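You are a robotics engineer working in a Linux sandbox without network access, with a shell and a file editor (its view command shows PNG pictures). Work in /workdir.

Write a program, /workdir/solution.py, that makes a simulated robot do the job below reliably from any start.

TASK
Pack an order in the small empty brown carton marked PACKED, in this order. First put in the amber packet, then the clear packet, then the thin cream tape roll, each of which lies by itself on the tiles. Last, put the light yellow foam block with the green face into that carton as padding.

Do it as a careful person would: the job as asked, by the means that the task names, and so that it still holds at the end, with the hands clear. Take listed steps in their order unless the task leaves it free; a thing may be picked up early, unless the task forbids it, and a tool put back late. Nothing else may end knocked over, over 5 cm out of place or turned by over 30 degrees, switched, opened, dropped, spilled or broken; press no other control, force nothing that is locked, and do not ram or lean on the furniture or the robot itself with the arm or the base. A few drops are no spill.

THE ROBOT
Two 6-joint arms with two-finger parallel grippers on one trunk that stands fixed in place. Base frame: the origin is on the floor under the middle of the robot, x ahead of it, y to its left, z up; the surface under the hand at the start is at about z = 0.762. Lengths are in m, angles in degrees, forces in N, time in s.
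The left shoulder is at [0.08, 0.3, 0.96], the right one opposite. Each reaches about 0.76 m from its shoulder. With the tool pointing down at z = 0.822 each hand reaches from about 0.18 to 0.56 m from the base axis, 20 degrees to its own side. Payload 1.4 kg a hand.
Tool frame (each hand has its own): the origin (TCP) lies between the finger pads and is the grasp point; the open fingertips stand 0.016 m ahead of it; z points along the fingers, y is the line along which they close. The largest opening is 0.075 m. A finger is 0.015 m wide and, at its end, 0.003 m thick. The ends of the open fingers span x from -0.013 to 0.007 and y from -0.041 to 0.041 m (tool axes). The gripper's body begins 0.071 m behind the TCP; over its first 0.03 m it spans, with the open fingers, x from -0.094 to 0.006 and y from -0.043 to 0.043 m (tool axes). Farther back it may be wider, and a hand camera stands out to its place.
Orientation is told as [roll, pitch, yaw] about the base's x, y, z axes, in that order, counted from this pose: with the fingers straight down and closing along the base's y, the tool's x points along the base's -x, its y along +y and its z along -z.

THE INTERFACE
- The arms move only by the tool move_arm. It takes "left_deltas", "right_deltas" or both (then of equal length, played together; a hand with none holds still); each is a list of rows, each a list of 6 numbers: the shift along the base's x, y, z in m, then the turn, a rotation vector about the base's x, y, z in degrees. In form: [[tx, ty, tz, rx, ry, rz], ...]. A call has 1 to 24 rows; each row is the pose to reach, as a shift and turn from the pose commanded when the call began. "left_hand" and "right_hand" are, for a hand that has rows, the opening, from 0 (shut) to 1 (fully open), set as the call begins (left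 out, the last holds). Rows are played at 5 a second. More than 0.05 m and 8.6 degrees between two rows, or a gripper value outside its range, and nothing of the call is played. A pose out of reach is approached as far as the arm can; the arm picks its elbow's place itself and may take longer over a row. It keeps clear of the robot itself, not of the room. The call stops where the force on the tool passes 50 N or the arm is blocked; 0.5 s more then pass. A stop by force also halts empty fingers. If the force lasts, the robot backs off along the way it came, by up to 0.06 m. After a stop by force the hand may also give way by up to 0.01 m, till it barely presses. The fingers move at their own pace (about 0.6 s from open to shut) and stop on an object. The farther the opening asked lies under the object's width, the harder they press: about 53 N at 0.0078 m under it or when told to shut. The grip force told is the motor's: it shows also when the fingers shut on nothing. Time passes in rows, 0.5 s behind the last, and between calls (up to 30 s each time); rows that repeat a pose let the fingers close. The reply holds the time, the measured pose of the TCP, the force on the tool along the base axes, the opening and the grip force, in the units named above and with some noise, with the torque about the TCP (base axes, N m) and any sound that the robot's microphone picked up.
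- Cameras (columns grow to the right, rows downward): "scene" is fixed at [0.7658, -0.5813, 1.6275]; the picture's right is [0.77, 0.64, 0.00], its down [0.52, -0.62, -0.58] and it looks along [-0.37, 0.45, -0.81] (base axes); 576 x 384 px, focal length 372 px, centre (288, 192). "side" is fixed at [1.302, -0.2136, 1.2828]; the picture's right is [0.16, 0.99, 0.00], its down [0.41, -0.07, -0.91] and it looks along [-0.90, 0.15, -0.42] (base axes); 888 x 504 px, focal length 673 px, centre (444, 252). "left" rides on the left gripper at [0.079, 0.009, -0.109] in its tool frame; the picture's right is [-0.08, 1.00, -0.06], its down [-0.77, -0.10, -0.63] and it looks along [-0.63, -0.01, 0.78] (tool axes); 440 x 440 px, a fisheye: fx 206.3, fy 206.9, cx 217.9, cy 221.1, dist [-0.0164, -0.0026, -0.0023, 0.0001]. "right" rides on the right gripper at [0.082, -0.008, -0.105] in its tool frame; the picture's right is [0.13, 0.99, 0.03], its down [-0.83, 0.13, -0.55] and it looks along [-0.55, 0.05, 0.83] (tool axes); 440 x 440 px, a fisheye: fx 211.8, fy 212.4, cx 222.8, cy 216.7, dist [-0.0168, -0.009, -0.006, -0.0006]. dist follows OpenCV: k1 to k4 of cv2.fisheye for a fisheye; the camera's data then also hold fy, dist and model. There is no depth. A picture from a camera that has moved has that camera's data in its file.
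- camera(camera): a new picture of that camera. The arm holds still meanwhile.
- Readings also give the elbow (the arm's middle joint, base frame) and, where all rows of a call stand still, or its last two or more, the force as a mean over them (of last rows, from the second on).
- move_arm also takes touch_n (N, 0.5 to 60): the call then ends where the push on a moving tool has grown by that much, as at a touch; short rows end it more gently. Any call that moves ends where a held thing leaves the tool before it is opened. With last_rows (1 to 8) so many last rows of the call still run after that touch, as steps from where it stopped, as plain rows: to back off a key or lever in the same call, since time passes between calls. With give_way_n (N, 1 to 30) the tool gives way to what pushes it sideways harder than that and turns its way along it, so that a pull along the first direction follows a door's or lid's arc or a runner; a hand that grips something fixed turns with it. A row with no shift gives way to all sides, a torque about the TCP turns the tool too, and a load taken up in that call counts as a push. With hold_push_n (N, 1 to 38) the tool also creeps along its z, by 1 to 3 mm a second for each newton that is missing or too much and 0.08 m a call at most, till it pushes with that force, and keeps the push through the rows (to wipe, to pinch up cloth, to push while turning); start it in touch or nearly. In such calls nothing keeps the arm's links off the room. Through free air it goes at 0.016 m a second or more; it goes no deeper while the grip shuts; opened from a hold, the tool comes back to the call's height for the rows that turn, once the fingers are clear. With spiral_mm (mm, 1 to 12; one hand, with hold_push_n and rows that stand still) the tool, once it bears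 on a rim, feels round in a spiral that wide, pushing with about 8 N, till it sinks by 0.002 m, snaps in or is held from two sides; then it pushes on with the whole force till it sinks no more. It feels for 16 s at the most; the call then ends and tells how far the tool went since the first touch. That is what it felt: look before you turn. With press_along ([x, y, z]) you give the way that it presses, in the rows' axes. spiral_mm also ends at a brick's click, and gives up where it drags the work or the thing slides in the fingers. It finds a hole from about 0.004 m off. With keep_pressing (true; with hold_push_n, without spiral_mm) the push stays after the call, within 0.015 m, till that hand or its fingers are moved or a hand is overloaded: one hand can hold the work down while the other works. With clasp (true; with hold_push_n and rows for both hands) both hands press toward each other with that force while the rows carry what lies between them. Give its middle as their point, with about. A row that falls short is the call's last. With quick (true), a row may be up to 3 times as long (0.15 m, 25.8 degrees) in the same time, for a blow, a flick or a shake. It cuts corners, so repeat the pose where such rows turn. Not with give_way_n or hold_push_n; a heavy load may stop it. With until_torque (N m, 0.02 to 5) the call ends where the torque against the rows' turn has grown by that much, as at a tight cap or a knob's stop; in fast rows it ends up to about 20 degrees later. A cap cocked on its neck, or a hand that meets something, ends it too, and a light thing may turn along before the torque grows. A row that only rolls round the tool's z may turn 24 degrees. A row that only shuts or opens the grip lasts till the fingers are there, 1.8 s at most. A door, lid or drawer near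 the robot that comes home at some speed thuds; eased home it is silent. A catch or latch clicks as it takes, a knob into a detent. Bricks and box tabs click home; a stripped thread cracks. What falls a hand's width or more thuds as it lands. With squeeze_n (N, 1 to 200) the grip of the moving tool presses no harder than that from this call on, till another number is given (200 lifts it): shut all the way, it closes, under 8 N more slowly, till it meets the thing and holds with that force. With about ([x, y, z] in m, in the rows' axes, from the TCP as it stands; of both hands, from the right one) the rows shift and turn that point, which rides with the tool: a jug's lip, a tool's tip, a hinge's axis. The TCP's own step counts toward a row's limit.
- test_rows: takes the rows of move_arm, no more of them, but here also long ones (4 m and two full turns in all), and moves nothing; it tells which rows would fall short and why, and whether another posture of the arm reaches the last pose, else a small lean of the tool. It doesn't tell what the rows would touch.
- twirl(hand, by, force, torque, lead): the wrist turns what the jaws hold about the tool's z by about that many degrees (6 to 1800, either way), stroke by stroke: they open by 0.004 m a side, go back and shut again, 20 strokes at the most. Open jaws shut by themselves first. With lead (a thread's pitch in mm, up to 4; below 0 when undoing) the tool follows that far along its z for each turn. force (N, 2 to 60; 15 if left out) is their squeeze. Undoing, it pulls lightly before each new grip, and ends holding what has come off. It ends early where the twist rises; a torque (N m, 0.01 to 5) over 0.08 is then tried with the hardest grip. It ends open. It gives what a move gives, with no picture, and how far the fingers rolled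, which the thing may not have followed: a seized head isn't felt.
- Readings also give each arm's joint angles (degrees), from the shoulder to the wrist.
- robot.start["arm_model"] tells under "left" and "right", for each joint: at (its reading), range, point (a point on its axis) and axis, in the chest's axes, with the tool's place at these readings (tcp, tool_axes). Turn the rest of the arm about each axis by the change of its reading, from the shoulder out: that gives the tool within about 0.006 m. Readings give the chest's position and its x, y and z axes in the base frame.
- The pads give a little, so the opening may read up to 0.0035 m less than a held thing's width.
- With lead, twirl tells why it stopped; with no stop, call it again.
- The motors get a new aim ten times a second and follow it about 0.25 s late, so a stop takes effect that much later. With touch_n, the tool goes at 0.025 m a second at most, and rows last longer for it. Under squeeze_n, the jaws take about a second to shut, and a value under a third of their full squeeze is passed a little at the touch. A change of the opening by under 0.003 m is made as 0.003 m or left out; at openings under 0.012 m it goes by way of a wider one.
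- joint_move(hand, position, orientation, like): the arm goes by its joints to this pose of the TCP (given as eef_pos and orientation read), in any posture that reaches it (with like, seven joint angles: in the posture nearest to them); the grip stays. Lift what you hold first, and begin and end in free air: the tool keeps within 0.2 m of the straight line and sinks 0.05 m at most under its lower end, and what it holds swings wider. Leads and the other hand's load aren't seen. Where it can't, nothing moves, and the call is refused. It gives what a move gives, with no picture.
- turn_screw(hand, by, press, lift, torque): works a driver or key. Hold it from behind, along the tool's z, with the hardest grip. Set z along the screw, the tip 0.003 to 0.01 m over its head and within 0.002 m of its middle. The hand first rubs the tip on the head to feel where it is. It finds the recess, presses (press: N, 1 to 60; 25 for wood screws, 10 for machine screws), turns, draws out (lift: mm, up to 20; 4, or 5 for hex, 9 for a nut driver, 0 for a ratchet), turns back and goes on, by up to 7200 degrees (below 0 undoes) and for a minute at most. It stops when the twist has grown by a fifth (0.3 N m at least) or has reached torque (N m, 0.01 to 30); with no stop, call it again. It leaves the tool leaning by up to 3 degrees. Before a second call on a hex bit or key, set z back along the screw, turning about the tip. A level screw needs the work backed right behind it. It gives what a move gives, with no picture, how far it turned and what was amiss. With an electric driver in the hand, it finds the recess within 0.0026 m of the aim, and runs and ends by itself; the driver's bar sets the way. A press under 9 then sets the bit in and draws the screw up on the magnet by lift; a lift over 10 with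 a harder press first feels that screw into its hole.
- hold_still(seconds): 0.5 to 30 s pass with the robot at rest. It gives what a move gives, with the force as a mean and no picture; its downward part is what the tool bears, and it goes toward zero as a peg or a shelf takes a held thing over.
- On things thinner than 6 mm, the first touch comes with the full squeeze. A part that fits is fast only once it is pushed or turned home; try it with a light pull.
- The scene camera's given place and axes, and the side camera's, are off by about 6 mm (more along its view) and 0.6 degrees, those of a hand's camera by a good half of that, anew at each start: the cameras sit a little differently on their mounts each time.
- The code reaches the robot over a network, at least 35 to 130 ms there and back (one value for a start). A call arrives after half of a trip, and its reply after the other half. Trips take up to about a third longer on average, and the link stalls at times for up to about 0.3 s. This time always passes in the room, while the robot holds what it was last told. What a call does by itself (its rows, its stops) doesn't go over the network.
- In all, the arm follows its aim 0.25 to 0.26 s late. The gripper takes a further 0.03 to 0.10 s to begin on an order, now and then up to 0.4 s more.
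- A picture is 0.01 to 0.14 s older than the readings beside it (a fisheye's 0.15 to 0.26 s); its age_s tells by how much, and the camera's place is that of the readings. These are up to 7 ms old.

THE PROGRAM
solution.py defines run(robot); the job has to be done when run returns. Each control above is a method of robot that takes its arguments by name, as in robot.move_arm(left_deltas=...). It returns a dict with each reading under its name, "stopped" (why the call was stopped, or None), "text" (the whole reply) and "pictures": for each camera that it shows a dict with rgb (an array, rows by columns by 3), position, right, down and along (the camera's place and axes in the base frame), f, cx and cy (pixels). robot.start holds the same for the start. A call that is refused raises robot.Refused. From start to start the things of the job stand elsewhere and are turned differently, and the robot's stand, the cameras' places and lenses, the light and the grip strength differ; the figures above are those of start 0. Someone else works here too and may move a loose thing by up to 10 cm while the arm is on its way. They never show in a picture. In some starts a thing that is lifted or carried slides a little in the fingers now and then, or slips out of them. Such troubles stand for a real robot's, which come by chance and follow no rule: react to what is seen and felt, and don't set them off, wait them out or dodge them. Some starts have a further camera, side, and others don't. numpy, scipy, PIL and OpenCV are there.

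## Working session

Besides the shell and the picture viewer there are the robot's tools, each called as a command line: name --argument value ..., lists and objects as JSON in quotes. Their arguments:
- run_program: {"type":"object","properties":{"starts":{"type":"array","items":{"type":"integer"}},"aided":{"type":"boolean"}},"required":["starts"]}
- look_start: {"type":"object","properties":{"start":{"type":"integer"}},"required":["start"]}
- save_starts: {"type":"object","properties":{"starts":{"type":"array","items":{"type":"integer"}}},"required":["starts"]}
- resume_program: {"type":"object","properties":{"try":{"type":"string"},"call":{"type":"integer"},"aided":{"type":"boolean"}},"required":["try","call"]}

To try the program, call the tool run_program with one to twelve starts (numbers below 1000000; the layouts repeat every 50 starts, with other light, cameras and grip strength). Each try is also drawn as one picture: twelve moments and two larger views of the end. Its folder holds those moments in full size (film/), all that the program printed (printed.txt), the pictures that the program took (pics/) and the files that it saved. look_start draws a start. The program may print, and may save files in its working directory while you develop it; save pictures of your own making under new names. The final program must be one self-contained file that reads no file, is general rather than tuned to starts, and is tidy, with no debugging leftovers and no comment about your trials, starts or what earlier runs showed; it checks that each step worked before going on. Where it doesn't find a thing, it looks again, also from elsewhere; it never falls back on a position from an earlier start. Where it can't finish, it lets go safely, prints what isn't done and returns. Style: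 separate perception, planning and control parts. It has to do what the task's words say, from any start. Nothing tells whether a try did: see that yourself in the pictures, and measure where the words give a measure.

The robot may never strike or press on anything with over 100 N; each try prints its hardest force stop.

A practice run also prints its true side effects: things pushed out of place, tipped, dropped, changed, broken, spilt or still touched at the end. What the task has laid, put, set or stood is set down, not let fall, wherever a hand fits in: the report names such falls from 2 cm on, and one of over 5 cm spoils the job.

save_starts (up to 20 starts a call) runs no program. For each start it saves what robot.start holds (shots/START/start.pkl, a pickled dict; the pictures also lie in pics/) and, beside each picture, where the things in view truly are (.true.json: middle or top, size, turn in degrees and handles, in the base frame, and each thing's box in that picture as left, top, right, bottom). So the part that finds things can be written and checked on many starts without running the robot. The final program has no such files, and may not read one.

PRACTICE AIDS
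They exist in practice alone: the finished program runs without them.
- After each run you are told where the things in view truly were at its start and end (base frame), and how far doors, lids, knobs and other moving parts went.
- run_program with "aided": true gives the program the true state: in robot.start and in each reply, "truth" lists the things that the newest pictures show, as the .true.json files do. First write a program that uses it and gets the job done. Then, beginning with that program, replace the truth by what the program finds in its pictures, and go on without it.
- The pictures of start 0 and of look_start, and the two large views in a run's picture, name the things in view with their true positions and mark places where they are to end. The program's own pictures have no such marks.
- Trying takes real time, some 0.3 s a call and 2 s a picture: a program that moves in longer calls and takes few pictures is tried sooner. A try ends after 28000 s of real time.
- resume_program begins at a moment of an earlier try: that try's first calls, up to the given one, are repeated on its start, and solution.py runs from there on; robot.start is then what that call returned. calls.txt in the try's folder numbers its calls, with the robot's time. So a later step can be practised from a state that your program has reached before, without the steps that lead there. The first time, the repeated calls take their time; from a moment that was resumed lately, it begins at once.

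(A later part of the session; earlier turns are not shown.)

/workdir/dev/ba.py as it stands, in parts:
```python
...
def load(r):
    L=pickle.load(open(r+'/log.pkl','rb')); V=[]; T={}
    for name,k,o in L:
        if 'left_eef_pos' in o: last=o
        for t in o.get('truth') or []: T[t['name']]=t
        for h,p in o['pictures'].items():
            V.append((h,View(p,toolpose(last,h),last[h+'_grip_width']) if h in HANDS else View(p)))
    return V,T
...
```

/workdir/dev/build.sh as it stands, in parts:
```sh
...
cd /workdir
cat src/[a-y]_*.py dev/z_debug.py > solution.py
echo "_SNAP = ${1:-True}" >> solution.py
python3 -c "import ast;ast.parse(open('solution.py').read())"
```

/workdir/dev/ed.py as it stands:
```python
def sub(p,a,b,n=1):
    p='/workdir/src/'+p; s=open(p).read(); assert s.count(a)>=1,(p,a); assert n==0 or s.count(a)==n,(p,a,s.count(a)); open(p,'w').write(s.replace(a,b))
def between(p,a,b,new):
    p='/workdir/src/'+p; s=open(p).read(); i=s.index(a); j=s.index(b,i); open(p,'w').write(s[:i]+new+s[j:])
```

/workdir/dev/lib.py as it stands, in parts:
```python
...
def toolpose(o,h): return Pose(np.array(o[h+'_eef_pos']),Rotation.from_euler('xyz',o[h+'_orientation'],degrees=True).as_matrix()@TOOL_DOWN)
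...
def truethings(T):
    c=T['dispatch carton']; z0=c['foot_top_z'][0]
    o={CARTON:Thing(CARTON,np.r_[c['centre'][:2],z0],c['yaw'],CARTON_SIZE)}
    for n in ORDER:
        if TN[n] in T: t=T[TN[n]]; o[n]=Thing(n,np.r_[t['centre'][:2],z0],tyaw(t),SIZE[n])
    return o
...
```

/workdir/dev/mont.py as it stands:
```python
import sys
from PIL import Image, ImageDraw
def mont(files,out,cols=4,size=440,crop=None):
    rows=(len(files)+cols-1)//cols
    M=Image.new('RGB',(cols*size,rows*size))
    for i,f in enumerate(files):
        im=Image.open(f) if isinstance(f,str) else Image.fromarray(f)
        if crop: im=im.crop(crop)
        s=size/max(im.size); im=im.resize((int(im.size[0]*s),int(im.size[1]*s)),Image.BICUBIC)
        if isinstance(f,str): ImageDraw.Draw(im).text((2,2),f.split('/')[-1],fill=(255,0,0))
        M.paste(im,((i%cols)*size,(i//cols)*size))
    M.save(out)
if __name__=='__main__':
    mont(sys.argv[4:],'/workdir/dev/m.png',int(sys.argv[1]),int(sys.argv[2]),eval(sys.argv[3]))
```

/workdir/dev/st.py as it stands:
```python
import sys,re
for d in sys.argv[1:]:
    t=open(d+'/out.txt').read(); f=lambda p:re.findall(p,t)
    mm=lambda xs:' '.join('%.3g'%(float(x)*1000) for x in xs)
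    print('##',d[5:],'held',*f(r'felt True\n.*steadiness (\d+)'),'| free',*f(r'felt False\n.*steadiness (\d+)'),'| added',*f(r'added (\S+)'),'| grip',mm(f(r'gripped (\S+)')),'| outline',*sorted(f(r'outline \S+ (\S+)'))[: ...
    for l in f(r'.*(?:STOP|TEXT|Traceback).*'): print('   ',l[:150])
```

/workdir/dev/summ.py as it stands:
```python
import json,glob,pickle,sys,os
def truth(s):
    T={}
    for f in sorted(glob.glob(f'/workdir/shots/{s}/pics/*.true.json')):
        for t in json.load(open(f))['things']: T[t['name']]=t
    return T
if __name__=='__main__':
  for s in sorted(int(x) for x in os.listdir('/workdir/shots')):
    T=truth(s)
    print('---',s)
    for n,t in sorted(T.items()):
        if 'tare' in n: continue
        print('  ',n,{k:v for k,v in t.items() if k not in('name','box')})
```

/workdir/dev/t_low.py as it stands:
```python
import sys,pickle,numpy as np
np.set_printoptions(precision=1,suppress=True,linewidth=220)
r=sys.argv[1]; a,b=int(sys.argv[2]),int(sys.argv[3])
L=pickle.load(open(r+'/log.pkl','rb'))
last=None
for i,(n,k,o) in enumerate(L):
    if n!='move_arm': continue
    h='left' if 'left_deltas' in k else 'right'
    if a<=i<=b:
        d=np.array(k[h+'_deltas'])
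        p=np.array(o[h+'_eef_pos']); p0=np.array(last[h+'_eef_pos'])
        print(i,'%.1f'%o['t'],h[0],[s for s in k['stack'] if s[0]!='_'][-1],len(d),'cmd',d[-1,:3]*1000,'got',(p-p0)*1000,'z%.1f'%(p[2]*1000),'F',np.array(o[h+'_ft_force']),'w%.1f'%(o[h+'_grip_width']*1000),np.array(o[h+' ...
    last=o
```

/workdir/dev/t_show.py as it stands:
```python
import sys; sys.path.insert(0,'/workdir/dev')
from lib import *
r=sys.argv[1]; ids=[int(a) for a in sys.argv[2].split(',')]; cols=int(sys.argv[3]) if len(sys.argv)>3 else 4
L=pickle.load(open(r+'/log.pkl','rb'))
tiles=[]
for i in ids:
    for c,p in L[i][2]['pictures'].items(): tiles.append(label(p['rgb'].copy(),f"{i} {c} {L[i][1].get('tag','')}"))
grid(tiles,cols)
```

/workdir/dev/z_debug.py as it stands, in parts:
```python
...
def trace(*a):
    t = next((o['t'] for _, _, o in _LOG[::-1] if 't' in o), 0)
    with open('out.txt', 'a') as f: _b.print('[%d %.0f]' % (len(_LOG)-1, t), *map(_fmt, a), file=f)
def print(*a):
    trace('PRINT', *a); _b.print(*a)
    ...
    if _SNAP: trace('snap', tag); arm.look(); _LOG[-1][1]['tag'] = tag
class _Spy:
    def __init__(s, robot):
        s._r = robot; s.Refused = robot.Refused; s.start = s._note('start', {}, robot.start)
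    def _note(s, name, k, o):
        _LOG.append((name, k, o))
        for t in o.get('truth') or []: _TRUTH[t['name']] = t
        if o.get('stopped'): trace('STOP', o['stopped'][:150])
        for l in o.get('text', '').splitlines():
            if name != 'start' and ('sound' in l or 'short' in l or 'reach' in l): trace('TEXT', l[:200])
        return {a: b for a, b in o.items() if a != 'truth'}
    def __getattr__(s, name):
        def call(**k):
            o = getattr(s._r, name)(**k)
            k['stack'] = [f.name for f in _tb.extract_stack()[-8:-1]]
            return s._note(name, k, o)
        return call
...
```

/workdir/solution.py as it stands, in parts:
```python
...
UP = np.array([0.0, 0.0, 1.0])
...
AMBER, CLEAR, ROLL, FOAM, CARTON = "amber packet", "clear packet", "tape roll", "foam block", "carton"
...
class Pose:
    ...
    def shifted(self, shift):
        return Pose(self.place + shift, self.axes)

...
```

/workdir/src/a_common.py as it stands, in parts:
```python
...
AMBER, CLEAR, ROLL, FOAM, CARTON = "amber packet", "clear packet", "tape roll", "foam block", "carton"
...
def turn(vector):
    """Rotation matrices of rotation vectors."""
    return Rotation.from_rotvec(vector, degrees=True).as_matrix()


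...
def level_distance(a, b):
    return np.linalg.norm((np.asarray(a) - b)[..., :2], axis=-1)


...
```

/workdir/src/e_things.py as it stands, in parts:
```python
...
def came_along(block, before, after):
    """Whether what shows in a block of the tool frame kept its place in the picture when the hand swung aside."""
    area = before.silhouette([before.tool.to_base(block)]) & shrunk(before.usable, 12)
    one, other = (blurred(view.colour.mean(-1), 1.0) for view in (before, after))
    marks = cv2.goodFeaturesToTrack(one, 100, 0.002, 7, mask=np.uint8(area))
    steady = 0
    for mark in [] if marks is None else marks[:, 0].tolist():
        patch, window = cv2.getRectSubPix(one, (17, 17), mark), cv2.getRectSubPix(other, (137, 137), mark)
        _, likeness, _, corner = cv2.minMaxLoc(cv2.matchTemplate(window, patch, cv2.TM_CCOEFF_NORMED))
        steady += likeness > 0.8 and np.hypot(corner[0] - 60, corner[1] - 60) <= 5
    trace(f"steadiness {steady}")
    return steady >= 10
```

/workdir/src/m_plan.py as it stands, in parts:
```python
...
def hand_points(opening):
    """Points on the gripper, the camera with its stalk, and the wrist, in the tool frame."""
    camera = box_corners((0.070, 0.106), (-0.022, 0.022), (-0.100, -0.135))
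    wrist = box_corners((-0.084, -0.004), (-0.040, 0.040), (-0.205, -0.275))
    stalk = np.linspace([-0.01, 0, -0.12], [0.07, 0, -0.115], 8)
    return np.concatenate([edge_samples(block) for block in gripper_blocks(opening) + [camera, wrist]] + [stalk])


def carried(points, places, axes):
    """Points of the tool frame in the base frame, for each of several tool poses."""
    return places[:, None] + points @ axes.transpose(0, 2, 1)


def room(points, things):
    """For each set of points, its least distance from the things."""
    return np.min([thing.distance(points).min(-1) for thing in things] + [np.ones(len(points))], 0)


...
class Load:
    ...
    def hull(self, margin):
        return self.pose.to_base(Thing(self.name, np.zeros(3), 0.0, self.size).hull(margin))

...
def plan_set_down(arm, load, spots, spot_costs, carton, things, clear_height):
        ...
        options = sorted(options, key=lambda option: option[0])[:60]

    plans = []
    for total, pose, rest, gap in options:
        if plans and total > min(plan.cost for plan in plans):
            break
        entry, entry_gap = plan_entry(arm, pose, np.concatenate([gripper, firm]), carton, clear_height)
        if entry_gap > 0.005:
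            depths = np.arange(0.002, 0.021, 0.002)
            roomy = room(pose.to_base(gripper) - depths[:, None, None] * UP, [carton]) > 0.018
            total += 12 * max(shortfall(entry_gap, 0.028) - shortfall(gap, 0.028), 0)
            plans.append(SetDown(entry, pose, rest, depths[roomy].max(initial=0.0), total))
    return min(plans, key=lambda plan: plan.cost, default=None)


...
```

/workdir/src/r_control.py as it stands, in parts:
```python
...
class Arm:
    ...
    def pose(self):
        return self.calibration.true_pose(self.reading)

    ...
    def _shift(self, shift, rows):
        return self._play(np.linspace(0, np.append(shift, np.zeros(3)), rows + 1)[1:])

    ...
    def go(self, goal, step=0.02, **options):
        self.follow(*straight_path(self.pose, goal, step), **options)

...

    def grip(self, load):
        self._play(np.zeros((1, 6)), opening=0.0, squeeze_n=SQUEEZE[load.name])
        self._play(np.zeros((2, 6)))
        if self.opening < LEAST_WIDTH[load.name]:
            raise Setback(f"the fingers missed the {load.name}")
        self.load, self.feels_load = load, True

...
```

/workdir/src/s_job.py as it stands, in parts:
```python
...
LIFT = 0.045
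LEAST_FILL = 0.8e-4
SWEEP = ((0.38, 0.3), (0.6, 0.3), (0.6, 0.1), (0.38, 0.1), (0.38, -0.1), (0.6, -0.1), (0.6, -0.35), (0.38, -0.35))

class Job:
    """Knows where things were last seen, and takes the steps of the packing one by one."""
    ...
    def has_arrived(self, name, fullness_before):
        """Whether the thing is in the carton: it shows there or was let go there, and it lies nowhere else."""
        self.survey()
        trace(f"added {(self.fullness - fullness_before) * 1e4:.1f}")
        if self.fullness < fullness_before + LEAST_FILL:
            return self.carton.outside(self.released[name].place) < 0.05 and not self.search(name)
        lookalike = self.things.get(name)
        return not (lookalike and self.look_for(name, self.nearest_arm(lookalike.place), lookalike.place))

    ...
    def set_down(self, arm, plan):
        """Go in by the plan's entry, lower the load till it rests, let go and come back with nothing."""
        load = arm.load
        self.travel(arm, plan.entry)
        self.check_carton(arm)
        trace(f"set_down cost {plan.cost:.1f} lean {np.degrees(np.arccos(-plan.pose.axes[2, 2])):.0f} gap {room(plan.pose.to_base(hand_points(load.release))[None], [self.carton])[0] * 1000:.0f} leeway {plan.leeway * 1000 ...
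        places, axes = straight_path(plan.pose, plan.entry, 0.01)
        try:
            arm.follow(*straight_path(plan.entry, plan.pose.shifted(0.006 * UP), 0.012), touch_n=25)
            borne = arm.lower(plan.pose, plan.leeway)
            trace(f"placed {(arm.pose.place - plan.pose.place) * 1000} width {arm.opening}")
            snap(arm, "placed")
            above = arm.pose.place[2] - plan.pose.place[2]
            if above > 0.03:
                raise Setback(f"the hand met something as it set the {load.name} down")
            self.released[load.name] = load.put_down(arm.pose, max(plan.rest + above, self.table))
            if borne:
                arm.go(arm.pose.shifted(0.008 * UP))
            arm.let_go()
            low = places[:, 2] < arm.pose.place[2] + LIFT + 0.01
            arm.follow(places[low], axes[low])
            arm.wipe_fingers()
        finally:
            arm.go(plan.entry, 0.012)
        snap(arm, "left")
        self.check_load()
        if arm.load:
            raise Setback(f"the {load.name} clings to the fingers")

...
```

run_program --starts '[9,15,16,17,18,19,52,53]' --aided true

```text
start 9: the program ran to its end; ended at 388 s after 253 calls; force stops 0; side effects: none; picture: runs/016_start9/film.png
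truly, at the start (base frame, m): amber tab packet middle [0.554, 0.131, 0.777], turned -81.0 degrees; dispatch carton middle [0.612, -0.148, 0.819], turned 144.0 degrees; clear tab packet middle [0.396, 0.115, 0.777], turned -90.0 degrees; spare tape roll middle [0.359, -0.054, 0.776], turned -97.0 degrees; sponge middle [0.374, -0.353, 0.785]; kitchen scale tare button middle [0.48, -0.442, 0.788], slid to -0.0 (shut 0.0, open 0.002); white counting dish middle [0.391, -0.511, 0.785], turned -59.0 degrees; kitchen scale middle [0.578, -0.477, 0.778], turned -140.0 degrees
truly, at the end (base frame, m): amber tab packet middle [0.626, -0.152, 0.779]; dispatch carton middle [0.613, -0.147, 0.819], turned 144.0 degrees; spare tape roll middle [0.6, -0.168, 0.791], turned 34.0 degrees; sponge middle [0.582, -0.144, 0.815]; white counting dish middle [0.391, -0.511, 0.785], turned -59.0 degrees; kitchen scale tare button middle [0.48, -0.442, 0.788], slid to -0.0 (shut 0.0, open 0.002); kitchen scale middle [0.578, -0.477, 0.778], turned -140.0 degrees
truly, parts that move: kitchen scale tare button slides from 0 (shut) to 2 (open) mm: -0 at the start, -0 to -0 on the way, -0 at the end; carton flap turns from 0 (shut) to 80 (open) degrees: -0.1 at the start, -0.1 to -0.1 on the way, -0.1 at the end; top right drawer slides from 0 (shut) to 380 (open) mm: 0 at the start, 0 to 0 on the way, 0 at the end
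The amber packet is in the carton.
The clear packet is in the carton.
The tape roll is in the carton.
The foam block is in the carton.

start 15: the program ran to its end; ended at 358 s after 226 calls; force stops 0; side effects: none; picture: runs/016_start15/film.png
truly, at the start (base frame, m): amber tab packet middle [0.529, 0.229, 0.76], turned -69.0 degrees; dispatch carton middle [0.641, -0.063, 0.801], turned 138.0 degrees; clear tab packet middle [0.392, 0.179, 0.76], turned -69.0 degrees; spare tape roll middle [0.386, -0.012, 0.758], turned -71.0 degrees; sponge middle [0.414, -0.145, 0.768]; white counting dish middle [0.388, -0.429, 0.767], turned -67.0 degrees; kitchen scale tare button middle [0.549, -0.498, 0.769], slid to -0.0 (shut 0.0, open 0.002); kitchen scale middle [0.64, -0.451, 0.76], turned -93.0 degrees; carton flap middle [0.81, 0.26, 0.754], turned to -0.1 degrees (shut 0.0, open 80.0)
truly, at the end (base frame, m): amber tab packet middle [0.62, -0.017, 0.762]; dispatch carton middle [0.641, -0.063, 0.801], turned 138.0 degrees; clear tab packet middle [0.635, -0.038, 0.772]; spare tape roll middle [0.581, -0.044, 0.776], turned 23.0 degrees; sponge middle [0.593, -0.049, 0.802], turned 71.0 degrees; white counting dish middle [0.388, -0.429, 0.767], turned -67.0 degrees; kitchen scale tare button middle [0.549, -0.498, 0.769], slid to -0.0 (shut 0.0, open 0.002); kitchen scale middle [0.64, -0.451, 0.76], turned -93.0 degrees
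truly, parts that move: kitchen scale tare button slides from 0 (shut) to 2 (open) mm: -0 at the start, -0 to -0 on the way, -0 at the end; carton flap turns from 0 (shut) to 80 (open) degrees: -0.1 at the start, -0.1 to -0.1 on the way, -0.1 at the end; yellow magnet release bar slides from 0 (shut) to 32 (open) mm: -0 at the start, -0 to -0 on the way, -0 at the end; right goods cupboard door turns from 0 (shut) to 100 (open) degrees: 0 at the start, 0 to 0 on the way, 0 at the end
The amber packet is in the carton.
The clear packet is in the carton.
The tape roll is in the carton.
The foam block is in the carton.

start 16: the program ran to its end; ended at 349 s after 211 calls; force stops 0; side effects: none; picture: runs/016_start16/film.png
truly, at the start (base frame, m): amber tab packet middle [0.506, 0.159, 0.777], turned -105.0 degrees; dispatch carton middle [0.528, -0.192, 0.819], turned -94.0 degrees; clear tab packet middle [0.339, 0.106, 0.777], turned -87.0 degrees; spare tape roll middle [0.311, -0.064, 0.776], turned -74.0 degrees; sponge middle [0.309, -0.215, 0.785]; white counting dish middle [0.349, -0.454, 0.784], turned -139.0 degrees; kitchen scale tare button middle [0.495, -0.55, 0.786], slid to -0.0 (shut 0.0, open 0.002); kitchen scale middle [0.59, -0.51, 0.777], turned -99.0 degrees; carton flap middle [0.762, 0.163, 0.771], turned to -0.1 degrees (shut 0.0, open 80.0)
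truly, at the end (base frame, m): amber tab packet middle [0.551, -0.138, 0.779]; dispatch carton middle [0.53, -0.192, 0.819], turned -94.0 degrees; clear tab packet middle [0.491, -0.238, 0.779]; spare tape roll middle [0.509, -0.235, 0.785], turned -79.0 degrees; sponge middle [0.501, -0.168, 0.806], turned 78.0 degrees; white counting dish middle [0.349, -0.454, 0.784], turned -139.0 degrees; kitchen scale tare button middle [0.495, -0.55, 0.786], slid to -0.0 (shut 0.0, open 0.002); kitchen scale middle [0.59, -0.51, 0.777], turned -99.0 degrees
truly, parts that move: kitchen scale tare button slides from 0 (shut) to 2 (open) mm: -0 at the start, -0 to -0 on the way, -0 at the end; carton flap turns from 0 (shut) to 80 (open) degrees: -0.1 at the start, -0.1 to -0.1 on the way, -0.1 at the end; right goods cupboard door turns from 0 (shut) to 100 (open) degrees: 7 at the start, 7 to 7 on the way, 7 at the end
The amber packet is in the carton.
The clear packet is in the carton.
The tape roll is in the carton.
The foam block is in the carton.

start 17: the program ran to its end; ended at 334 s after 211 calls; force stops 0; side effects: none; picture: runs/016_start17/film.png
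truly, at the start (base frame, m): amber tab packet middle [0.515, 0.21, 0.761], turned -95.0 degrees; dispatch carton middle [0.528, -0.083, 0.802], turned 4.0 degrees; clear tab packet middle [0.353, 0.183, 0.761], turned -98.0 degrees; spare tape roll middle [0.324, -0.009, 0.759], turned -109.0 degrees; sponge middle [0.286, -0.135, 0.769]; kitchen scale tare button middle [0.48, -0.423, 0.771], slid to -0.0 (shut 0.0, open 0.002); white counting dish middle [0.307, -0.46, 0.768], turned -34.0 degrees; kitchen scale middle [0.586, -0.41, 0.761], turned -112.0 degrees; carton flap middle [0.778, 0.206, 0.755], turned to -0.1 degrees (shut 0.0, open 80.0); yellow magnet release bar middle [0.68, -0.646, 0.845], slid to -0.0 (shut 0.0, open 0.032)
truly, at the end (base frame, m): amber tab packet middle [0.576, -0.089, 0.761]; dispatch carton middle [0.528, -0.083, 0.802], turned 4.0 degrees; clear tab packet middle [0.48, -0.066, 0.764]; spare tape roll middle [0.575, -0.088, 0.768], turned -71.0 degrees; sponge middle [0.558, -0.079, 0.79]; white counting dish middle [0.307, -0.46, 0.768], turned -34.0 degrees; kitchen scale tare button middle [0.48, -0.423, 0.771], slid to -0.0 (shut 0.0, open 0.002); kitchen scale middle [0.586, -0.41, 0.761], turned -112.0 degrees
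truly, parts that move: kitchen scale tare button slides from 0 (shut) to 2 (open) mm: -0 at the start, -0 to -0 on the way, -0 at the end; carton flap turns from 0 (shut) to 80 (open) degrees: -0.1 at the start, -0.1 to -0.1 on the way, -0.1 at the end; yellow magnet release bar slides from 0 (shut) to 32 (open) mm: -0 at the start, -0 to -0 on the way, -0 at the end; right goods cupboard door turns from 0 (shut) to 100 (open) degrees: 0 at the start, 0 to 0 on the way, 0 at the end
The amber packet is in the carton.
The clear packet is in the carton.
solution.py:1595: RuntimeWarning: invalid value encountered in arccos
  trace(f"set_down cost {plan.cost:.1f} lean {np.degrees(np.arccos(-plan.pose.axes[2, 2])):.0f} gap {room(plan.pose.to_base(hand_points(load.release))[None], [self.carton])[0] * 1000:.0f} leeway {plan.leeway * 1000:.0f}")
The tape roll is in the carton.
The foam block is in the carton.

start 18: the program ran to its end; ended at 341 s after 216 calls; force stops 0; side effects: none; picture: runs/016_start18/film.png
truly, at the start (base frame, m): amber tab packet middle [0.446, 0.195, 0.771], turned -101.0 degrees; dispatch carton middle [0.59, -0.09, 0.813], turned -95.0 degrees; clear tab packet middle [0.297, 0.135, 0.771], turned -84.0 degrees; spare tape roll middle [0.299, -0.035, 0.77], turned -70.0 degrees; sponge middle [0.348, -0.188, 0.779]; white counting dish middle [0.315, -0.41, 0.779], turned -98.0 degrees; kitchen scale middle [0.603, -0.414, 0.773], turned -66.0 degrees; kitchen scale tare button middle [0.547, -0.503, 0.783], slid to -0.0 (shut 0.0, open 0.002); carton flap middle [0.723, 0.232, 0.765], turned to -0.1 degrees (shut 0.0, open 80.0); yellow magnet release bar middle [0.702, -0.597, 0.858], slid to -0.0 (shut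 0.0, open 0.032); steel tab middle [0.812, 0.297, 0.775], turned -45.0 degrees; hand magnet middle [0.702, -0.597, 0.843], turned -65.0 degrees; black sleeve middle [0.823, 0.293, 0.771], turned 52.0 degrees; steel tab middle [0.824, 0.261, 0.775], turned -44.0 degrees; steel tab middle [0.826, 0.296, 0.776], turned -31.0 degrees; black sleeve middle [0.827, 0.321, 0.771], turned 22.0 degrees
truly, at the end (base frame, m): amber tab packet middle [0.617, -0.095, 0.772]; dispatch carton middle [0.58, -0.086, 0.813], turned -94.0 degrees; clear tab packet middle [0.579, -0.078, 0.773]; spare tape roll middle [0.604, -0.08, 0.785], turned -141.0 degrees; sponge middle [0.576, -0.134, 0.798], turned -88.0 degrees; white counting dish middle [0.315, -0.41, 0.779], turned -98.0 degrees; kitchen scale tare button middle [0.547, -0.503, 0.783], slid to -0.0 (shut 0.0, open 0.002); kitchen scale middle [0.603, -0.414, 0.773], turned -66.0 degrees
truly, parts that move: kitchen scale tare button slides from 0 (shut) to 2 (open) mm: -0 at the start, -0 to -0 on the way, -0 at the end; carton flap turns from 0 (shut) to 80 (open) degrees: -0.1 at the start, -0.1 to -0.1 on the way, -0.1 at the end; yellow magnet release bar slides from 0 (shut) to 32 (open) mm: -0 at the start, -0 to -0 on the way, -0 at the end; right goods cupboard door turns from 0 (shut) to 100 (open) degrees: 0 at the start, 0 to 0 on the way, 0 at the end
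The amber packet is in the carton.
The clear packet is in the carton.
The tape roll is in the carton.
The foam block is in the carton.

start 19: the program ran to its end; ended at 391 s after 253 calls; force stops 0; side effects: none; picture: runs/016_start19/film.png
truly, at the start (base frame, m): amber tab packet middle [0.499, 0.185, 0.763], turned -91.0 degrees; dispatch carton middle [0.595, -0.132, 0.804], turned -39.0 degrees; clear tab packet middle [0.356, 0.148, 0.763], turned -80.0 degrees; spare tape roll middle [0.344, -0.014, 0.761], turned -79.0 degrees; sponge middle [0.338, -0.203, 0.77]; white counting dish middle [0.401, -0.413, 0.77], turned -39.0 degrees; kitchen scale tare button middle [0.506, -0.48, 0.772], slid to -0.0 (shut 0.0, open 0.002); kitchen scale middle [0.606, -0.44, 0.763], turned -101.0 degrees; carton flap middle [0.779, 0.212, 0.756], turned to -0.1 degrees (shut 0.0, open 80.0); yellow magnet release bar middle [0.707, -0.62, 0.846], slid to -0.0 (shut 0.0, open 0.032)
truly, at the end (base frame, m): amber tab packet middle [0.539, -0.119, 0.763]; dispatch carton middle [0.599, -0.13, 0.804], turned -39.0 degrees; clear tab packet middle [0.628, -0.192, 0.765]; spare tape roll middle [0.537, -0.113, 0.77], turned -1.0 degrees; sponge middle [0.569, -0.125, 0.792], turned 45.0 degrees; white counting dish middle [0.401, -0.413, 0.77], turned -39.0 degrees; kitchen scale tare button middle [0.506, -0.48, 0.772], slid to -0.0 (shut 0.0, open 0.002); kitchen scale middle [0.606, -0.44, 0.763], turned -101.0 degrees
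truly, parts that move: kitchen scale tare button slides from 0 (shut) to 2 (open) mm: -0 at the start, -0 to -0 on the way, -0 at the end; carton flap turns from 0 (shut) to 80 (open) degrees: -0.1 at the start, -0.1 to -0.1 on the way, -0.1 at the end; yellow magnet release bar slides from 0 (shut) to 32 (open) mm: -0 at the start, -0 to -0 on the way, -0 at the end; right goods cupboard door turns from 0 (shut) to 100 (open) degrees: 0 at the start, 0 to 0 on the way, 0 at the end
The amber packet is in the carton.
The clear packet is in the carton.
The tape roll is in the carton.
The foam block is in the carton.

start 52: the program ran to its end; ended at 399 s after 259 calls; force stops 0; side effects: none; picture: runs/016_start52/film.png
truly, at the start (base frame, m): amber tab packet middle [0.518, 0.248, 0.764], turned -96.0 degrees; dispatch carton middle [0.672, -0.076, 0.805], turned -15.0 degrees; clear tab packet middle [0.381, 0.173, 0.764], turned -74.0 degrees; spare tape roll middle [0.388, 0.005, 0.762], turned -84.0 degrees; sponge middle [0.409, -0.133, 0.771]; white counting dish middle [0.435, -0.48, 0.772], turned -77.0 degrees; kitchen scale tare button middle [0.573, -0.416, 0.775], slid to -0.0 (shut 0.0, open 0.002); kitchen scale middle [0.67, -0.433, 0.765], turned -132.0 degrees; carton flap middle [0.796, 0.283, 0.757], turned to -0.1 degrees (shut 0.0, open 80.0)
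truly, at the end (base frame, m): amber tab packet middle [0.619, -0.094, 0.763]; dispatch carton middle [0.661, -0.071, 0.805], turned -16.0 degrees; clear tab packet middle [0.606, -0.071, 0.768]; spare tape roll middle [0.589, -0.08, 0.775], turned -145.0 degrees; sponge middle [0.654, -0.092, 0.793], turned 62.0 degrees; white counting dish middle [0.435, -0.48, 0.772], turned -77.0 degrees; kitchen scale tare button middle [0.573, -0.416, 0.775], slid to -0.0 (shut 0.0, open 0.002); kitchen scale middle [0.67, -0.433, 0.765], turned -132.0 degrees
truly, parts that move: kitchen scale tare button slides from 0 (shut) to 2 (open) mm: -0 at the start, -0 to -0 on the way, -0 at the end; carton flap turns from 0 (shut) to 80 (open) degrees: -0.1 at the start, -0.1 to -0.1 on the way, -0.1 at the end
The amber packet is in the carton.
The clear packet is in the carton.
The tape roll is in the carton.
The foam block is in the carton.

start 53: the program ran to its end; ended at 340 s after 213 calls; force stops 0; side effects: none; picture: runs/016_start53/film.png
truly, at the start (base frame, m): amber tab packet middle [0.491, 0.107, 0.767], turned -109.0 degrees; dispatch carton middle [0.557, -0.173, 0.808], turned 85.0 degrees; clear tab packet middle [0.341, 0.084, 0.767], turned -80.0 degrees; spare tape roll middle [0.325, -0.092, 0.765], turned -103.0 degrees; sponge middle [0.335, -0.374, 0.774]; kitchen scale middle [0.526, -0.489, 0.767], turned -65.0 degrees; kitchen scale tare button middle [0.475, -0.576, 0.776], slid to -0.0 (shut 0.0, open 0.002); white counting dish middle [0.241, -0.538, 0.774], turned -146.0 degrees; carton flap middle [0.769, 0.114, 0.76], turned to -0.1 degrees (shut 0.0, open 80.0)
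truly, at the end (base frame, m): amber tab packet middle [0.607, -0.117, 0.768]; dispatch carton middle [0.565, -0.169, 0.808], turned 85.0 degrees; clear tab packet middle [0.548, -0.164, 0.769]; spare tape roll middle [0.573, -0.141, 0.778], turned -127.0 degrees; sponge middle [0.567, -0.167, 0.799], turned 82.0 degrees; white counting dish middle [0.241, -0.538, 0.774], turned -146.0 degrees; kitchen scale tare button middle [0.475, -0.576, 0.776], slid to -0.0 (shut 0.0, open 0.002); kitchen scale middle [0.526, -0.489, 0.767], turned -65.0 degrees
truly, parts that move: kitchen scale tare button slides from 0 (shut) to 2 (open) mm: -0 at the start, -0 to -0 on the way, -0 at the end; carton flap turns from 0 (shut) to 80 (open) degrees: -0.1 at the start, -0.1 to -0.1 on the way, -0.1 at the end; right goods cupboard door turns from 0 (shut) to 100 (open) degrees: 0 at the start, 0 to 0 on the way, 0 at the end
The amber packet is in the carton.
The clear packet is in the carton.
The tape roll is in the carton.
The foam block is in the carton.
```

```bash
cd /workdir; python3 dev/st.py runs/016_*; python3 dev/t_low.py runs/015_start9 46 54; cat > dev/t_cpush.py <<'E'
import sys,re; sys.path.insert(0,'/workdir/dev')
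from lib import *
for r in sys.argv[1:]:
    L=pickle.load(open('runs/'+r+'/log.pkl','rb')); T={}; c0=None; prev=None
    for i,(n,k,o) in enumerate(L):
        for t in o.get('truth') or []: T[t['name']]=t
        c=truethings(T)[CARTON]
        if 'left_eef_pos' in o and n=='move_arm':
            h='left' if 'left_deltas' in k else 'right'
            if level_distance(c.hull(),c0.hull()).max()>.004 and level_distance(c.place,c0.place)>.0025:
                s=toolpose(prev,h); R=np.array(k[h+'_deltas']); pts=carried(hand_points(o[h+'_grip_width']),s.place+R[:,:3],turn(R[:,3:])@s.axes)
                print(r,i,k['stack'][-5:-2],'carton',(c.place-c0.place)[:2]*1000,'hand',(toolpose(o,h).place-s.place)*1000,'gap %.0f'%(room(pts,[c0]).min()*1000),'F',o[h+'_ft_force'])
        if 'left_eef_pos' in o: prev=o; c0=c
E
python3 dev/t_cpush.py $(ls runs | grep -e ^015 -e ^016)
```

```text
## 016_start15 held 19 23 44 51 | free 1 1 0 0 | added 0.4 2.6 2.9 13.2 | grip 5.3 8.5 7.7 53.8 | outline 1.00 1.00 1.00 seen 0.98
## 016_start16 held 29 5 57 86 | free 1 0 0 0 | added 2.0 6.6 4.7 29.2 | grip 5.6 5.1 8.6 56.6 | outline 1.00 1.00 1.00 seen 0.95
## 016_start17 held 16 22 24 69 | free 0 0 0 0 | added 1.5 4.0 3.2 35.7 | grip 5.3 5.1 8.6 54.1 | outline 0.86 0.90 1.00 seen 0.89
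## 016_start18 held 32 18 64 49 | free 0 0 0 0 | added 1.4 8.0 1.7 28.8 | grip 4.5 4.8 10.2 55 | outline 1.00 1.00 1.00 seen 0.96
## 016_start19 held 19 25 19 60 86 | free 0 0 0 0 0 | added 2.5 6.7 5.7 40.7 | grip 6.3 4.8 4.8 9.9 52.7 | outline 1.00 1.00 1.00 seen 0.94
## 016_start52 held 48 36 27 61 53 | free 1 0 0 1 0 | added 1.6 5.6 5.0 37.1 | grip 5.5 5 4.5 9 53 | outline 1.00 1.00 1.00 seen 0.95
    [245 377] TEXT right hand out of reach, approached as far as the arm can: row 1 (row 1: the arm can't take that pose from this posture; short by 0.0 m
## 016_start53 held 4 21 48 80 | free 0 0 0 1 | added 3.6 5.3 4.6 33.1 | grip 4.7 4.7 9.4 56.2 | outline 1.00 1.00 1.00 seen 1.00
## 016_start9 held 30 26 30 53 78 | free 0 0 0 0 0 | added 2.3 7.4 4.0 35.1 | grip 3.7 7.8 5 9.6 52.9 | outline 1.00 1.00 1.00 seen 1.00
46 75.3 l move 3 cmd [-0.   0.   8.6] got [-0.8  0.8  7.2] z835.9 F [-0.2  1.4 -2.3] w44.9 [52.2 62.3 43.5] 
49 76.8 l move 4 cmd [20.3  8.5  2.6] got [22.2  5.3 17.6] z853.5 F [-3.7  5.5 -0.2] w44.9 [52.3 58.2 46.9] 
51 86.8 l move 22 cmd [108.  450.2 140.6] got [109.6 449.8 137.1] z990.6 F [ 8.6 -1.1  2. ] w44.9 [16.7 82.5 63.7] 
52 89.8 l move 12 cmd [-126.1  137.5   29.4] got [-125.9  141.6   30.2] z1020.8 F [2.1 1.2 0. ] w44.9 [-1.  95.5 71. ] 
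53 92.8 r move 12 cmd [ -2.  234.8 -59.5] got [ -6.7 235.1 -59.4] z962.2 F [2.6 0.1 1. ] w75.0 [ -2.6 110.3  61.6] 
015_start10 135 ['put_in_carton', 'set_down', 'let_go'] carton [-1.  8.] hand [0.4 0.2 0. ] gap 20 F [3.3, 0.1, -1.2]
015_start9 51 ['park', 'travel', 'follow'] carton [-56. -31.] hand [109.6 449.8 137.1] gap 51 F [8.6, -1.1, 2.0]
015_start9 85 ['put_in_carton', 'set_down', 'let_go'] carton [-7. -5.] hand [1.4 0.8 1.4] gap 26 F [1.5, 1.5, -0.6]
016_start18 50 ['put_in_carton', 'set_down', 'follow'] carton [-8.  5.] hand [-15.5   9.5  43.1] gap 33 F [10.0, -7.3, -1.3]
016_start19 138 ['set_down', 'lower', '_shift'] carton [4. 0.] hand [ 3.5  1.1 -2.3] gap 22 F [-6.8, -1.7, 4.6]
016_start52 91 ['put_in_carton', 'set_down', 'let_go'] carton [-11.   5.] hand [6.2 1.2 5.2] gap 20 F [-0.6, -0.9, 1.2]
```

```bash
cd /workdir && python3 - <<'E'
import sys; sys.path.insert(0,'dev')
from ed import *
sub('e_things.py',"return steady >= 10","return steady >= 4")
p='r_control.py'
sub(p,"    def grip(self, load):",'''    def ease_off(self):
        """Rise till the fingertips have just left what bore them."""
        low = self.pose.place[2]
        for _ in range(4):
            if self.pose.place[2] < low + 0.0025:
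                self._shift(0.006 * UP, rows=2)
        trace(f"eased {(self.pose.place[2] - low) * 1000:.1f}")

    def grip(self, load):''')
p='s_job.py'
sub(p,"                arm.go(arm.pose.shifted(0.008 * UP))\n","                arm.ease_off()\n")
sub(p,"LEAST_FILL = 0.8e-4\n","")
sub(p,"self.fullness < fullness_before + LEAST_FILL","self.fullness < 1.07 * fullness_before + 2e-5")
sub(p,"np.arccos(-plan.pose.axes[2, 2])","np.arccos(-0.999999 * plan.pose.axes[2, 2])")
sub('m_plan.py',"depths = np.arange(0.002, 0.021, 0.002)","depths = np.arange(0.002, 0.011 if load.name == FOAM else 0.021, 0.002)")
s=open('dev/z_debug.py').read()
s=s.replace('''            o = getattr(s._r, name)(**k)
            k['stack'] = [f.name for f in _tb.extract_stack()[-8:-1]]
''','''            stack = [f.name for f in _tb.extract_stack()[-8:-1]]
            o = _fault(s._r, name, k, stack) or getattr(s._r, name)(**k)
            k['stack'] = stack
''').replace("class _Spy:",'''_DROPS = {}
def _fault(r, name, k, stack):
    job = _JOB[0] if _JOB else None
    if not _FAULT or name != 'move_arm' or not job or not job.holder or 'travel' not in stack or 'put_in_carton' not in stack: return
    arm = job.holder; key = arm.hand + '_deltas'
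    if key not in k or _DROPS.get(arm.load.name) or len(k[key]) < 6: return
    _DROPS[arm.load.name] = 1
    n = max(1, int(len(k[key]) * np.random.default_rng().uniform(*_FAULT)))
    r.move_arm(**{key: k[key][:n]})
    r.move_arm(**{key: [[0] * 6], arm.hand + '_hand': 1.0, 'squeeze_n': 200})
    o = dict(r.move_arm(**{key: [[0] * 6], arm.hand + '_hand': 0.0, 'squeeze_n': 10}))
    o['stopped'] = 'INJECTED: a held thing left the tool'
    return o
_JOB = []
_init = Job.__init__
def _init2(s, r): _init(s, r); _JOB.append(s)
Job.__init__ = _init2
class _Spy:''').replace("s.start = s._note('start', {}, robot.start)","s.start = s._note('start', {}, robot.start)\n        if _FAULT: s.start['pictures'] = {a: b for a, b in s.start['pictures'].items() if a != 'side'}")
open('dev/z_debug.py','w').write(s)
s=open('dev/build.sh').read().replace('python3 -c','echo "_FAULT = ${2:-None}" >> solution.py\npython3 -c'); open('dev/build.sh','w').write(s)
E
dev/build.sh False "(0.15,0.8)"
```

```text
(no output)
```

run_program --starts '[54,55,58,61]' --aided true

```text
start 54: the program ran to its end; ended at 396 s after 227 calls; force stops 0; side effects: stock packet was dropped, not set down; amber tab packet was let fall 15 cm into its place; picture: runs/017_start54/film.png
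truly, at the start (base frame, m): amber tab packet middle [0.531, 0.191, 0.775], turned -100.0 degrees; dispatch carton middle [0.589, -0.065, 0.816], turned -119.0 degrees; clear tab packet middle [0.389, 0.157, 0.775], turned -95.0 degrees; spare tape roll middle [0.367, -0.001, 0.773], turned -75.0 degrees; sponge middle [0.368, -0.254, 0.783]; white counting dish middle [0.298, -0.467, 0.783], turned -105.0 degrees; kitchen scale tare button middle [0.526, -0.533, 0.784], slid to -0.0 (shut 0.0, open 0.002); kitchen scale middle [0.613, -0.495, 0.775], turned -99.0 degrees; carton flap middle [0.813, 0.192, 0.768], turned to -0.1 degrees (shut 0.0, open 80.0)
truly, at the end (base frame, m): amber tab packet middle [0.553, 0.014, 0.779]; dispatch carton middle [0.584, -0.062, 0.816], turned -120.0 degrees; clear tab packet middle [0.569, -0.109, 0.776]; spare tape roll middle [0.577, -0.125, 0.785], turned -84.0 degrees; sponge middle [0.515, -0.117, 0.805]; white counting dish middle [0.298, -0.467, 0.783], turned -105.0 degrees; kitchen scale middle [0.613, -0.495, 0.775], turned -99.0 degrees
truly, parts that move: kitchen scale tare button slides from 0 (shut) to 2 (open) mm: -0 at the start, -0 to -0 on the way, -0 at the end; carton flap turns from 0 (shut) to 80 (open) degrees: -0.1 at the start, -0.1 to -0.1 on the way, -0.1 at the end
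Trying again: the amber packet slipped.
The amber packet is in the carton.
Trying again: the clear packet slipped.
The clear packet is in the carton.
Trying again: the tape roll slipped.
The tape roll is in the carton.
Trying again: the foam block slipped.
The foam block is in the carton.

start 55: the program ran to its end; ended at 771 s after 319 calls; force stops 0; side effects: stock packet was dropped, not set down; clear tab packet was let fall 10 cm into its place; picture: runs/017_start55/film.png
truly, at the start (base frame, m): amber tab packet middle [0.527, 0.15, 0.776], turned -88.0 degrees; dispatch carton middle [0.608, -0.13, 0.818], turned -90.0 degrees; clear tab packet middle [0.388, 0.117, 0.776], turned -77.0 degrees; spare tape roll middle [0.366, -0.051, 0.775], turned -85.0 degrees; sponge middle [0.375, -0.315, 0.784]; white counting dish middle [0.316, -0.491, 0.784], turned -134.0 degrees; kitchen scale middle [0.632, -0.528, 0.777], turned -31.0 degrees; kitchen scale tare button middle [0.64, -0.625, 0.788], slid to -0.0 (shut 0.0, open 0.002); carton flap middle [0.807, 0.163, 0.77], turned to -0.1 degrees (shut 0.0, open 80.0)
truly, at the end (base frame, m): amber tab packet middle [0.578, -0.095, 0.78]; dispatch carton middle [0.608, -0.13, 0.818], turned -90.0 degrees; clear tab packet middle [0.491, 0.004, 0.776]; spare tape roll middle [0.366, -0.051, 0.775], turned -85.0 degrees; sponge middle [0.375, -0.315, 0.784], turned -28.0 degrees; white counting dish middle [0.316, -0.491, 0.784], turned -134.0 degrees; kitchen scale middle [0.632, -0.528, 0.777], turned -31.0 degrees
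truly, parts that move: kitchen scale tare button slides from 0 (shut) to 2 (open) mm: -0 at the start, -0 to -0 on the way, -0 at the end; carton flap turns from 0 (shut) to 80 (open) degrees: -0.1 at the start, -0.1 to -0.1 on the way, -0.1 at the end; yellow magnet release bar slides from 0 (shut) to 32 (open) mm: -0 at the start, -0 to -0 on the way, -0 at the end
Trying again: the amber packet slipped.
The amber packet is in the carton.
Trying again: the clear packet slipped.
Trying again: the clear packet isn't where it was.
Trying again: the clear packet isn't where it was.
Trying again: the clear packet isn't where it was.
Trying again: the clear packet isn't where it was.
Trying again: the clear packet isn't where it was.
Trying again: the clear packet isn't where it was.
Trying again: the clear packet isn't where it was.
Trying again: the clear packet isn't where it was.
Trying again: the clear packet isn't where it was.
Trying again: the clear packet isn't where it was.
Trying again: the clear packet isn't where it was.
Trying again: the clear packet isn't where it was.
Trying again: the clear packet isn't where it was.
Trying again: the clear packet isn't where it was.
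Trying again: the clear packet isn't where it was.
Giving up: the clear packet couldn't be got into the carton. Not packed: clear packet, tape roll, foam block.

start 58: the program ran to its end; ended at 485 s after 273 calls; force stops 0; side effects: none; picture: runs/017_start58/film.png
truly, at the start (base frame, m): amber tab packet middle [0.59, 0.145, 0.777], turned -82.0 degrees; dispatch carton middle [0.605, -0.084, 0.818], turned 82.0 degrees; clear tab packet middle [0.413, 0.12, 0.777], turned -78.0 degrees; spare tape roll middle [0.378, -0.065, 0.775], turned -96.0 degrees; sponge middle [0.35, -0.164, 0.784]; white counting dish middle [0.289, -0.477, 0.784], turned -49.0 degrees; kitchen scale middle [0.62, -0.534, 0.777], turned -77.0 degrees; kitchen scale tare button middle [0.549, -0.607, 0.787], slid to -0.0 (shut 0.0, open 0.002); yellow magnet release bar middle [0.626, -0.681, 0.86], slid to -0.0 (shut 0.0, open 0.032); hand magnet middle [0.626, -0.681, 0.846], turned -56.0 degrees
truly, at the end (base frame, m): amber tab packet middle [0.609, 0.023, 0.794]; dispatch carton middle [0.605, -0.084, 0.818], turned 82.0 degrees; clear tab packet middle [0.618, -0.113, 0.778]; spare tape roll middle [0.578, -0.083, 0.783], turned -120.0 degrees; sponge middle [0.603, -0.083, 0.808]; white counting dish middle [0.289, -0.477, 0.784], turned -49.0 degrees; kitchen scale middle [0.62, -0.534, 0.777], turned -77.0 degrees; yellow magnet release bar middle [0.626, -0.681, 0.86], slid to -0.0 (shut 0.0, open 0.032)
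truly, parts that move: kitchen scale tare button slides from 0 (shut) to 2 (open) mm: -0 at the start, -0 to -0 on the way, -0 at the end; yellow magnet release bar slides from 0 (shut) to 32 (open) mm: -0 at the start, -0 to -0 on the way, -0 at the end; carton flap turns from 0 (shut) to 80 (open) degrees: -0.1 at the start, -0.1 to -0.1 on the way, -0.1 at the end; right goods cupboard door turns from 0 (shut) to 100 (open) degrees: 0 at the start, 0 to 0 on the way, 0 at the end
Trying again: the amber packet slipped.
The amber packet is in the carton.
Trying again: the clear packet slipped.
The clear packet is in the carton.
Trying again: the tape roll slipped.
The tape roll is in the carton.
Trying again: the foam block slipped.
The foam block is in the carton.

start 61: the program ran to its end; ended at 531 s after 305 calls; force stops 0; side effects: none; picture: runs/017_start61/film.png
truly, at the start (base frame, m): amber tab packet middle [0.566, 0.201, 0.775], turned -78.0 degrees; dispatch carton middle [0.661, -0.008, 0.816], turned 100.0 degrees; clear tab packet middle [0.415, 0.18, 0.775], turned -88.0 degrees; spare tape roll middle [0.386, -0.013, 0.773], turned -83.0 degrees; sponge middle [0.455, -0.259, 0.783]; white counting dish middle [0.419, -0.437, 0.782], turned -102.0 degrees; kitchen scale middle [0.652, -0.436, 0.776], turned -102.0 degrees; yellow magnet release bar middle [0.704, -0.598, 0.863], slid to -0.0 (shut 0.0, open 0.032); hand magnet middle [0.704, -0.598, 0.847], turned -36.0 degrees
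truly, at the end (base frame, m): amber tab packet middle [0.684, -0.039, 0.778]; dispatch carton middle [0.661, -0.008, 0.816], turned 100.0 degrees; clear tab packet middle [0.711, -0.041, 0.785]; spare tape roll middle [0.666, -0.062, 0.791], turned 179.0 degrees; sponge middle [0.647, -0.036, 0.811], turned -173.0 degrees; white counting dish middle [0.419, -0.437, 0.782], turned -102.0 degrees; kitchen scale middle [0.652, -0.436, 0.776], turned -102.0 degrees
truly, parts that move: yellow magnet release bar slides from 0 (shut) to 32 (open) mm: -0 at the start, -0 to -0 on the way, -0 at the end; carton flap turns from 0 (shut) to 80 (open) degrees: -0.1 at the start, -0.1 to -0.1 on the way, -0.1 at the end; kitchen scale tare button slides from 0 (shut) to 2 (open) mm: -0 at the start, -0 to -0 on the way, -0 at the end
Trying again: the amber packet isn't where it was.
Trying again: the amber packet slipped.
The amber packet is in the carton.
Trying again: the clear packet slipped.
The clear packet is in the carton.
Trying again: the tape roll slipped.
The tape roll is in the carton.
Trying again: the foam block slipped.
The foam block is in the carton.
```

```bash
cd /workdir; sed -n '/INJECTED/,$p' runs/017_start55/out.txt | sed -n '/clear packet slipped/,$p' | grep -v -e 'carton fit' | sed -E 's/<(tape|foam)[^>]*>//g' | cut -c1-150 | head -24
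```

```text
[142 261] PRINT Trying again: the clear packet slipped.
[146 265] felt False
[147 265] steadiness 0
[150 271] survey <carto 0.623 -0.145 0.760 y90 s1.00 err 15 -15 y-0>   <clear 0.515 0.016 0.763 y30 s0.76 err 24 12 y-37>
[150 271] added 0.1
[152 278] look_for left   <clear 0.488 -0.000 0.763 y64 s0.80 err -3 -4 y-3>
[152 278] choose [11.6, 10.4] detour 5.1
[155 291] look_for right   <clear 0.494 0.012 0.763 y66 s0.72 err 3 8 y-2>
[157 296] PRINT Trying again: the clear packet isn't where it was.
[160 304] survey <carto 0.623 -0.145 0.760 y90 s1.00 err 15 -15 y-0>   <clear 0.515 0.016 0.763 y31 s0.77 err 24 12 y-37>
[160 304] added 0.1
[162 310] look_for left   <clear 0.488 -0.000 0.763 y65 s0.79 err -3 -4 y-3>
[162 310] choose [11.6, 10.4] detour 5.1
[165 323] look_for right   <clear 0.494 0.011 0.763 y67 s0.72 err 3 7 y-0>
[167 328] PRINT Trying again: the clear packet isn't where it was.
[170 336] survey <carto 0.623 -0.145 0.760 y90 s0.99 err 15 -15 y-0>   <clear 0.515 0.016 0.763 y30 s0.76 err 24 12 y-37>
[170 336] added 0.1
[172 343] look_for left   <clear 0.488 0.000 0.763 y65 s0.79 err -3 -4 y-3>
[172 343] choose [11.5, 10.4] detour 5.1
[175 356] look_for right   <clear 0.494 0.012 0.763 y65 s0.72 err 3 8 y-2>
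[177 361] aim <clear 0.481 0.008 0.763 y85 s0.64 err -10 4 y18> miss 14.3 cost 7.5
[179 362] PRINT Trying again: the clear packet isn't where it was.
[182 370] survey <carto 0.623 -0.145 0.760 y90 s0.99 err 15 -15 y-0>   <clear 0.516 0.016 0.763 y30 s0.76 err 25 12 y-38>
[182 370] added 0.2
```

```bash
cd /workdir && python3 dev/t_show.py runs/017_start55 152,155,157 3
```

```text
(no output)
```

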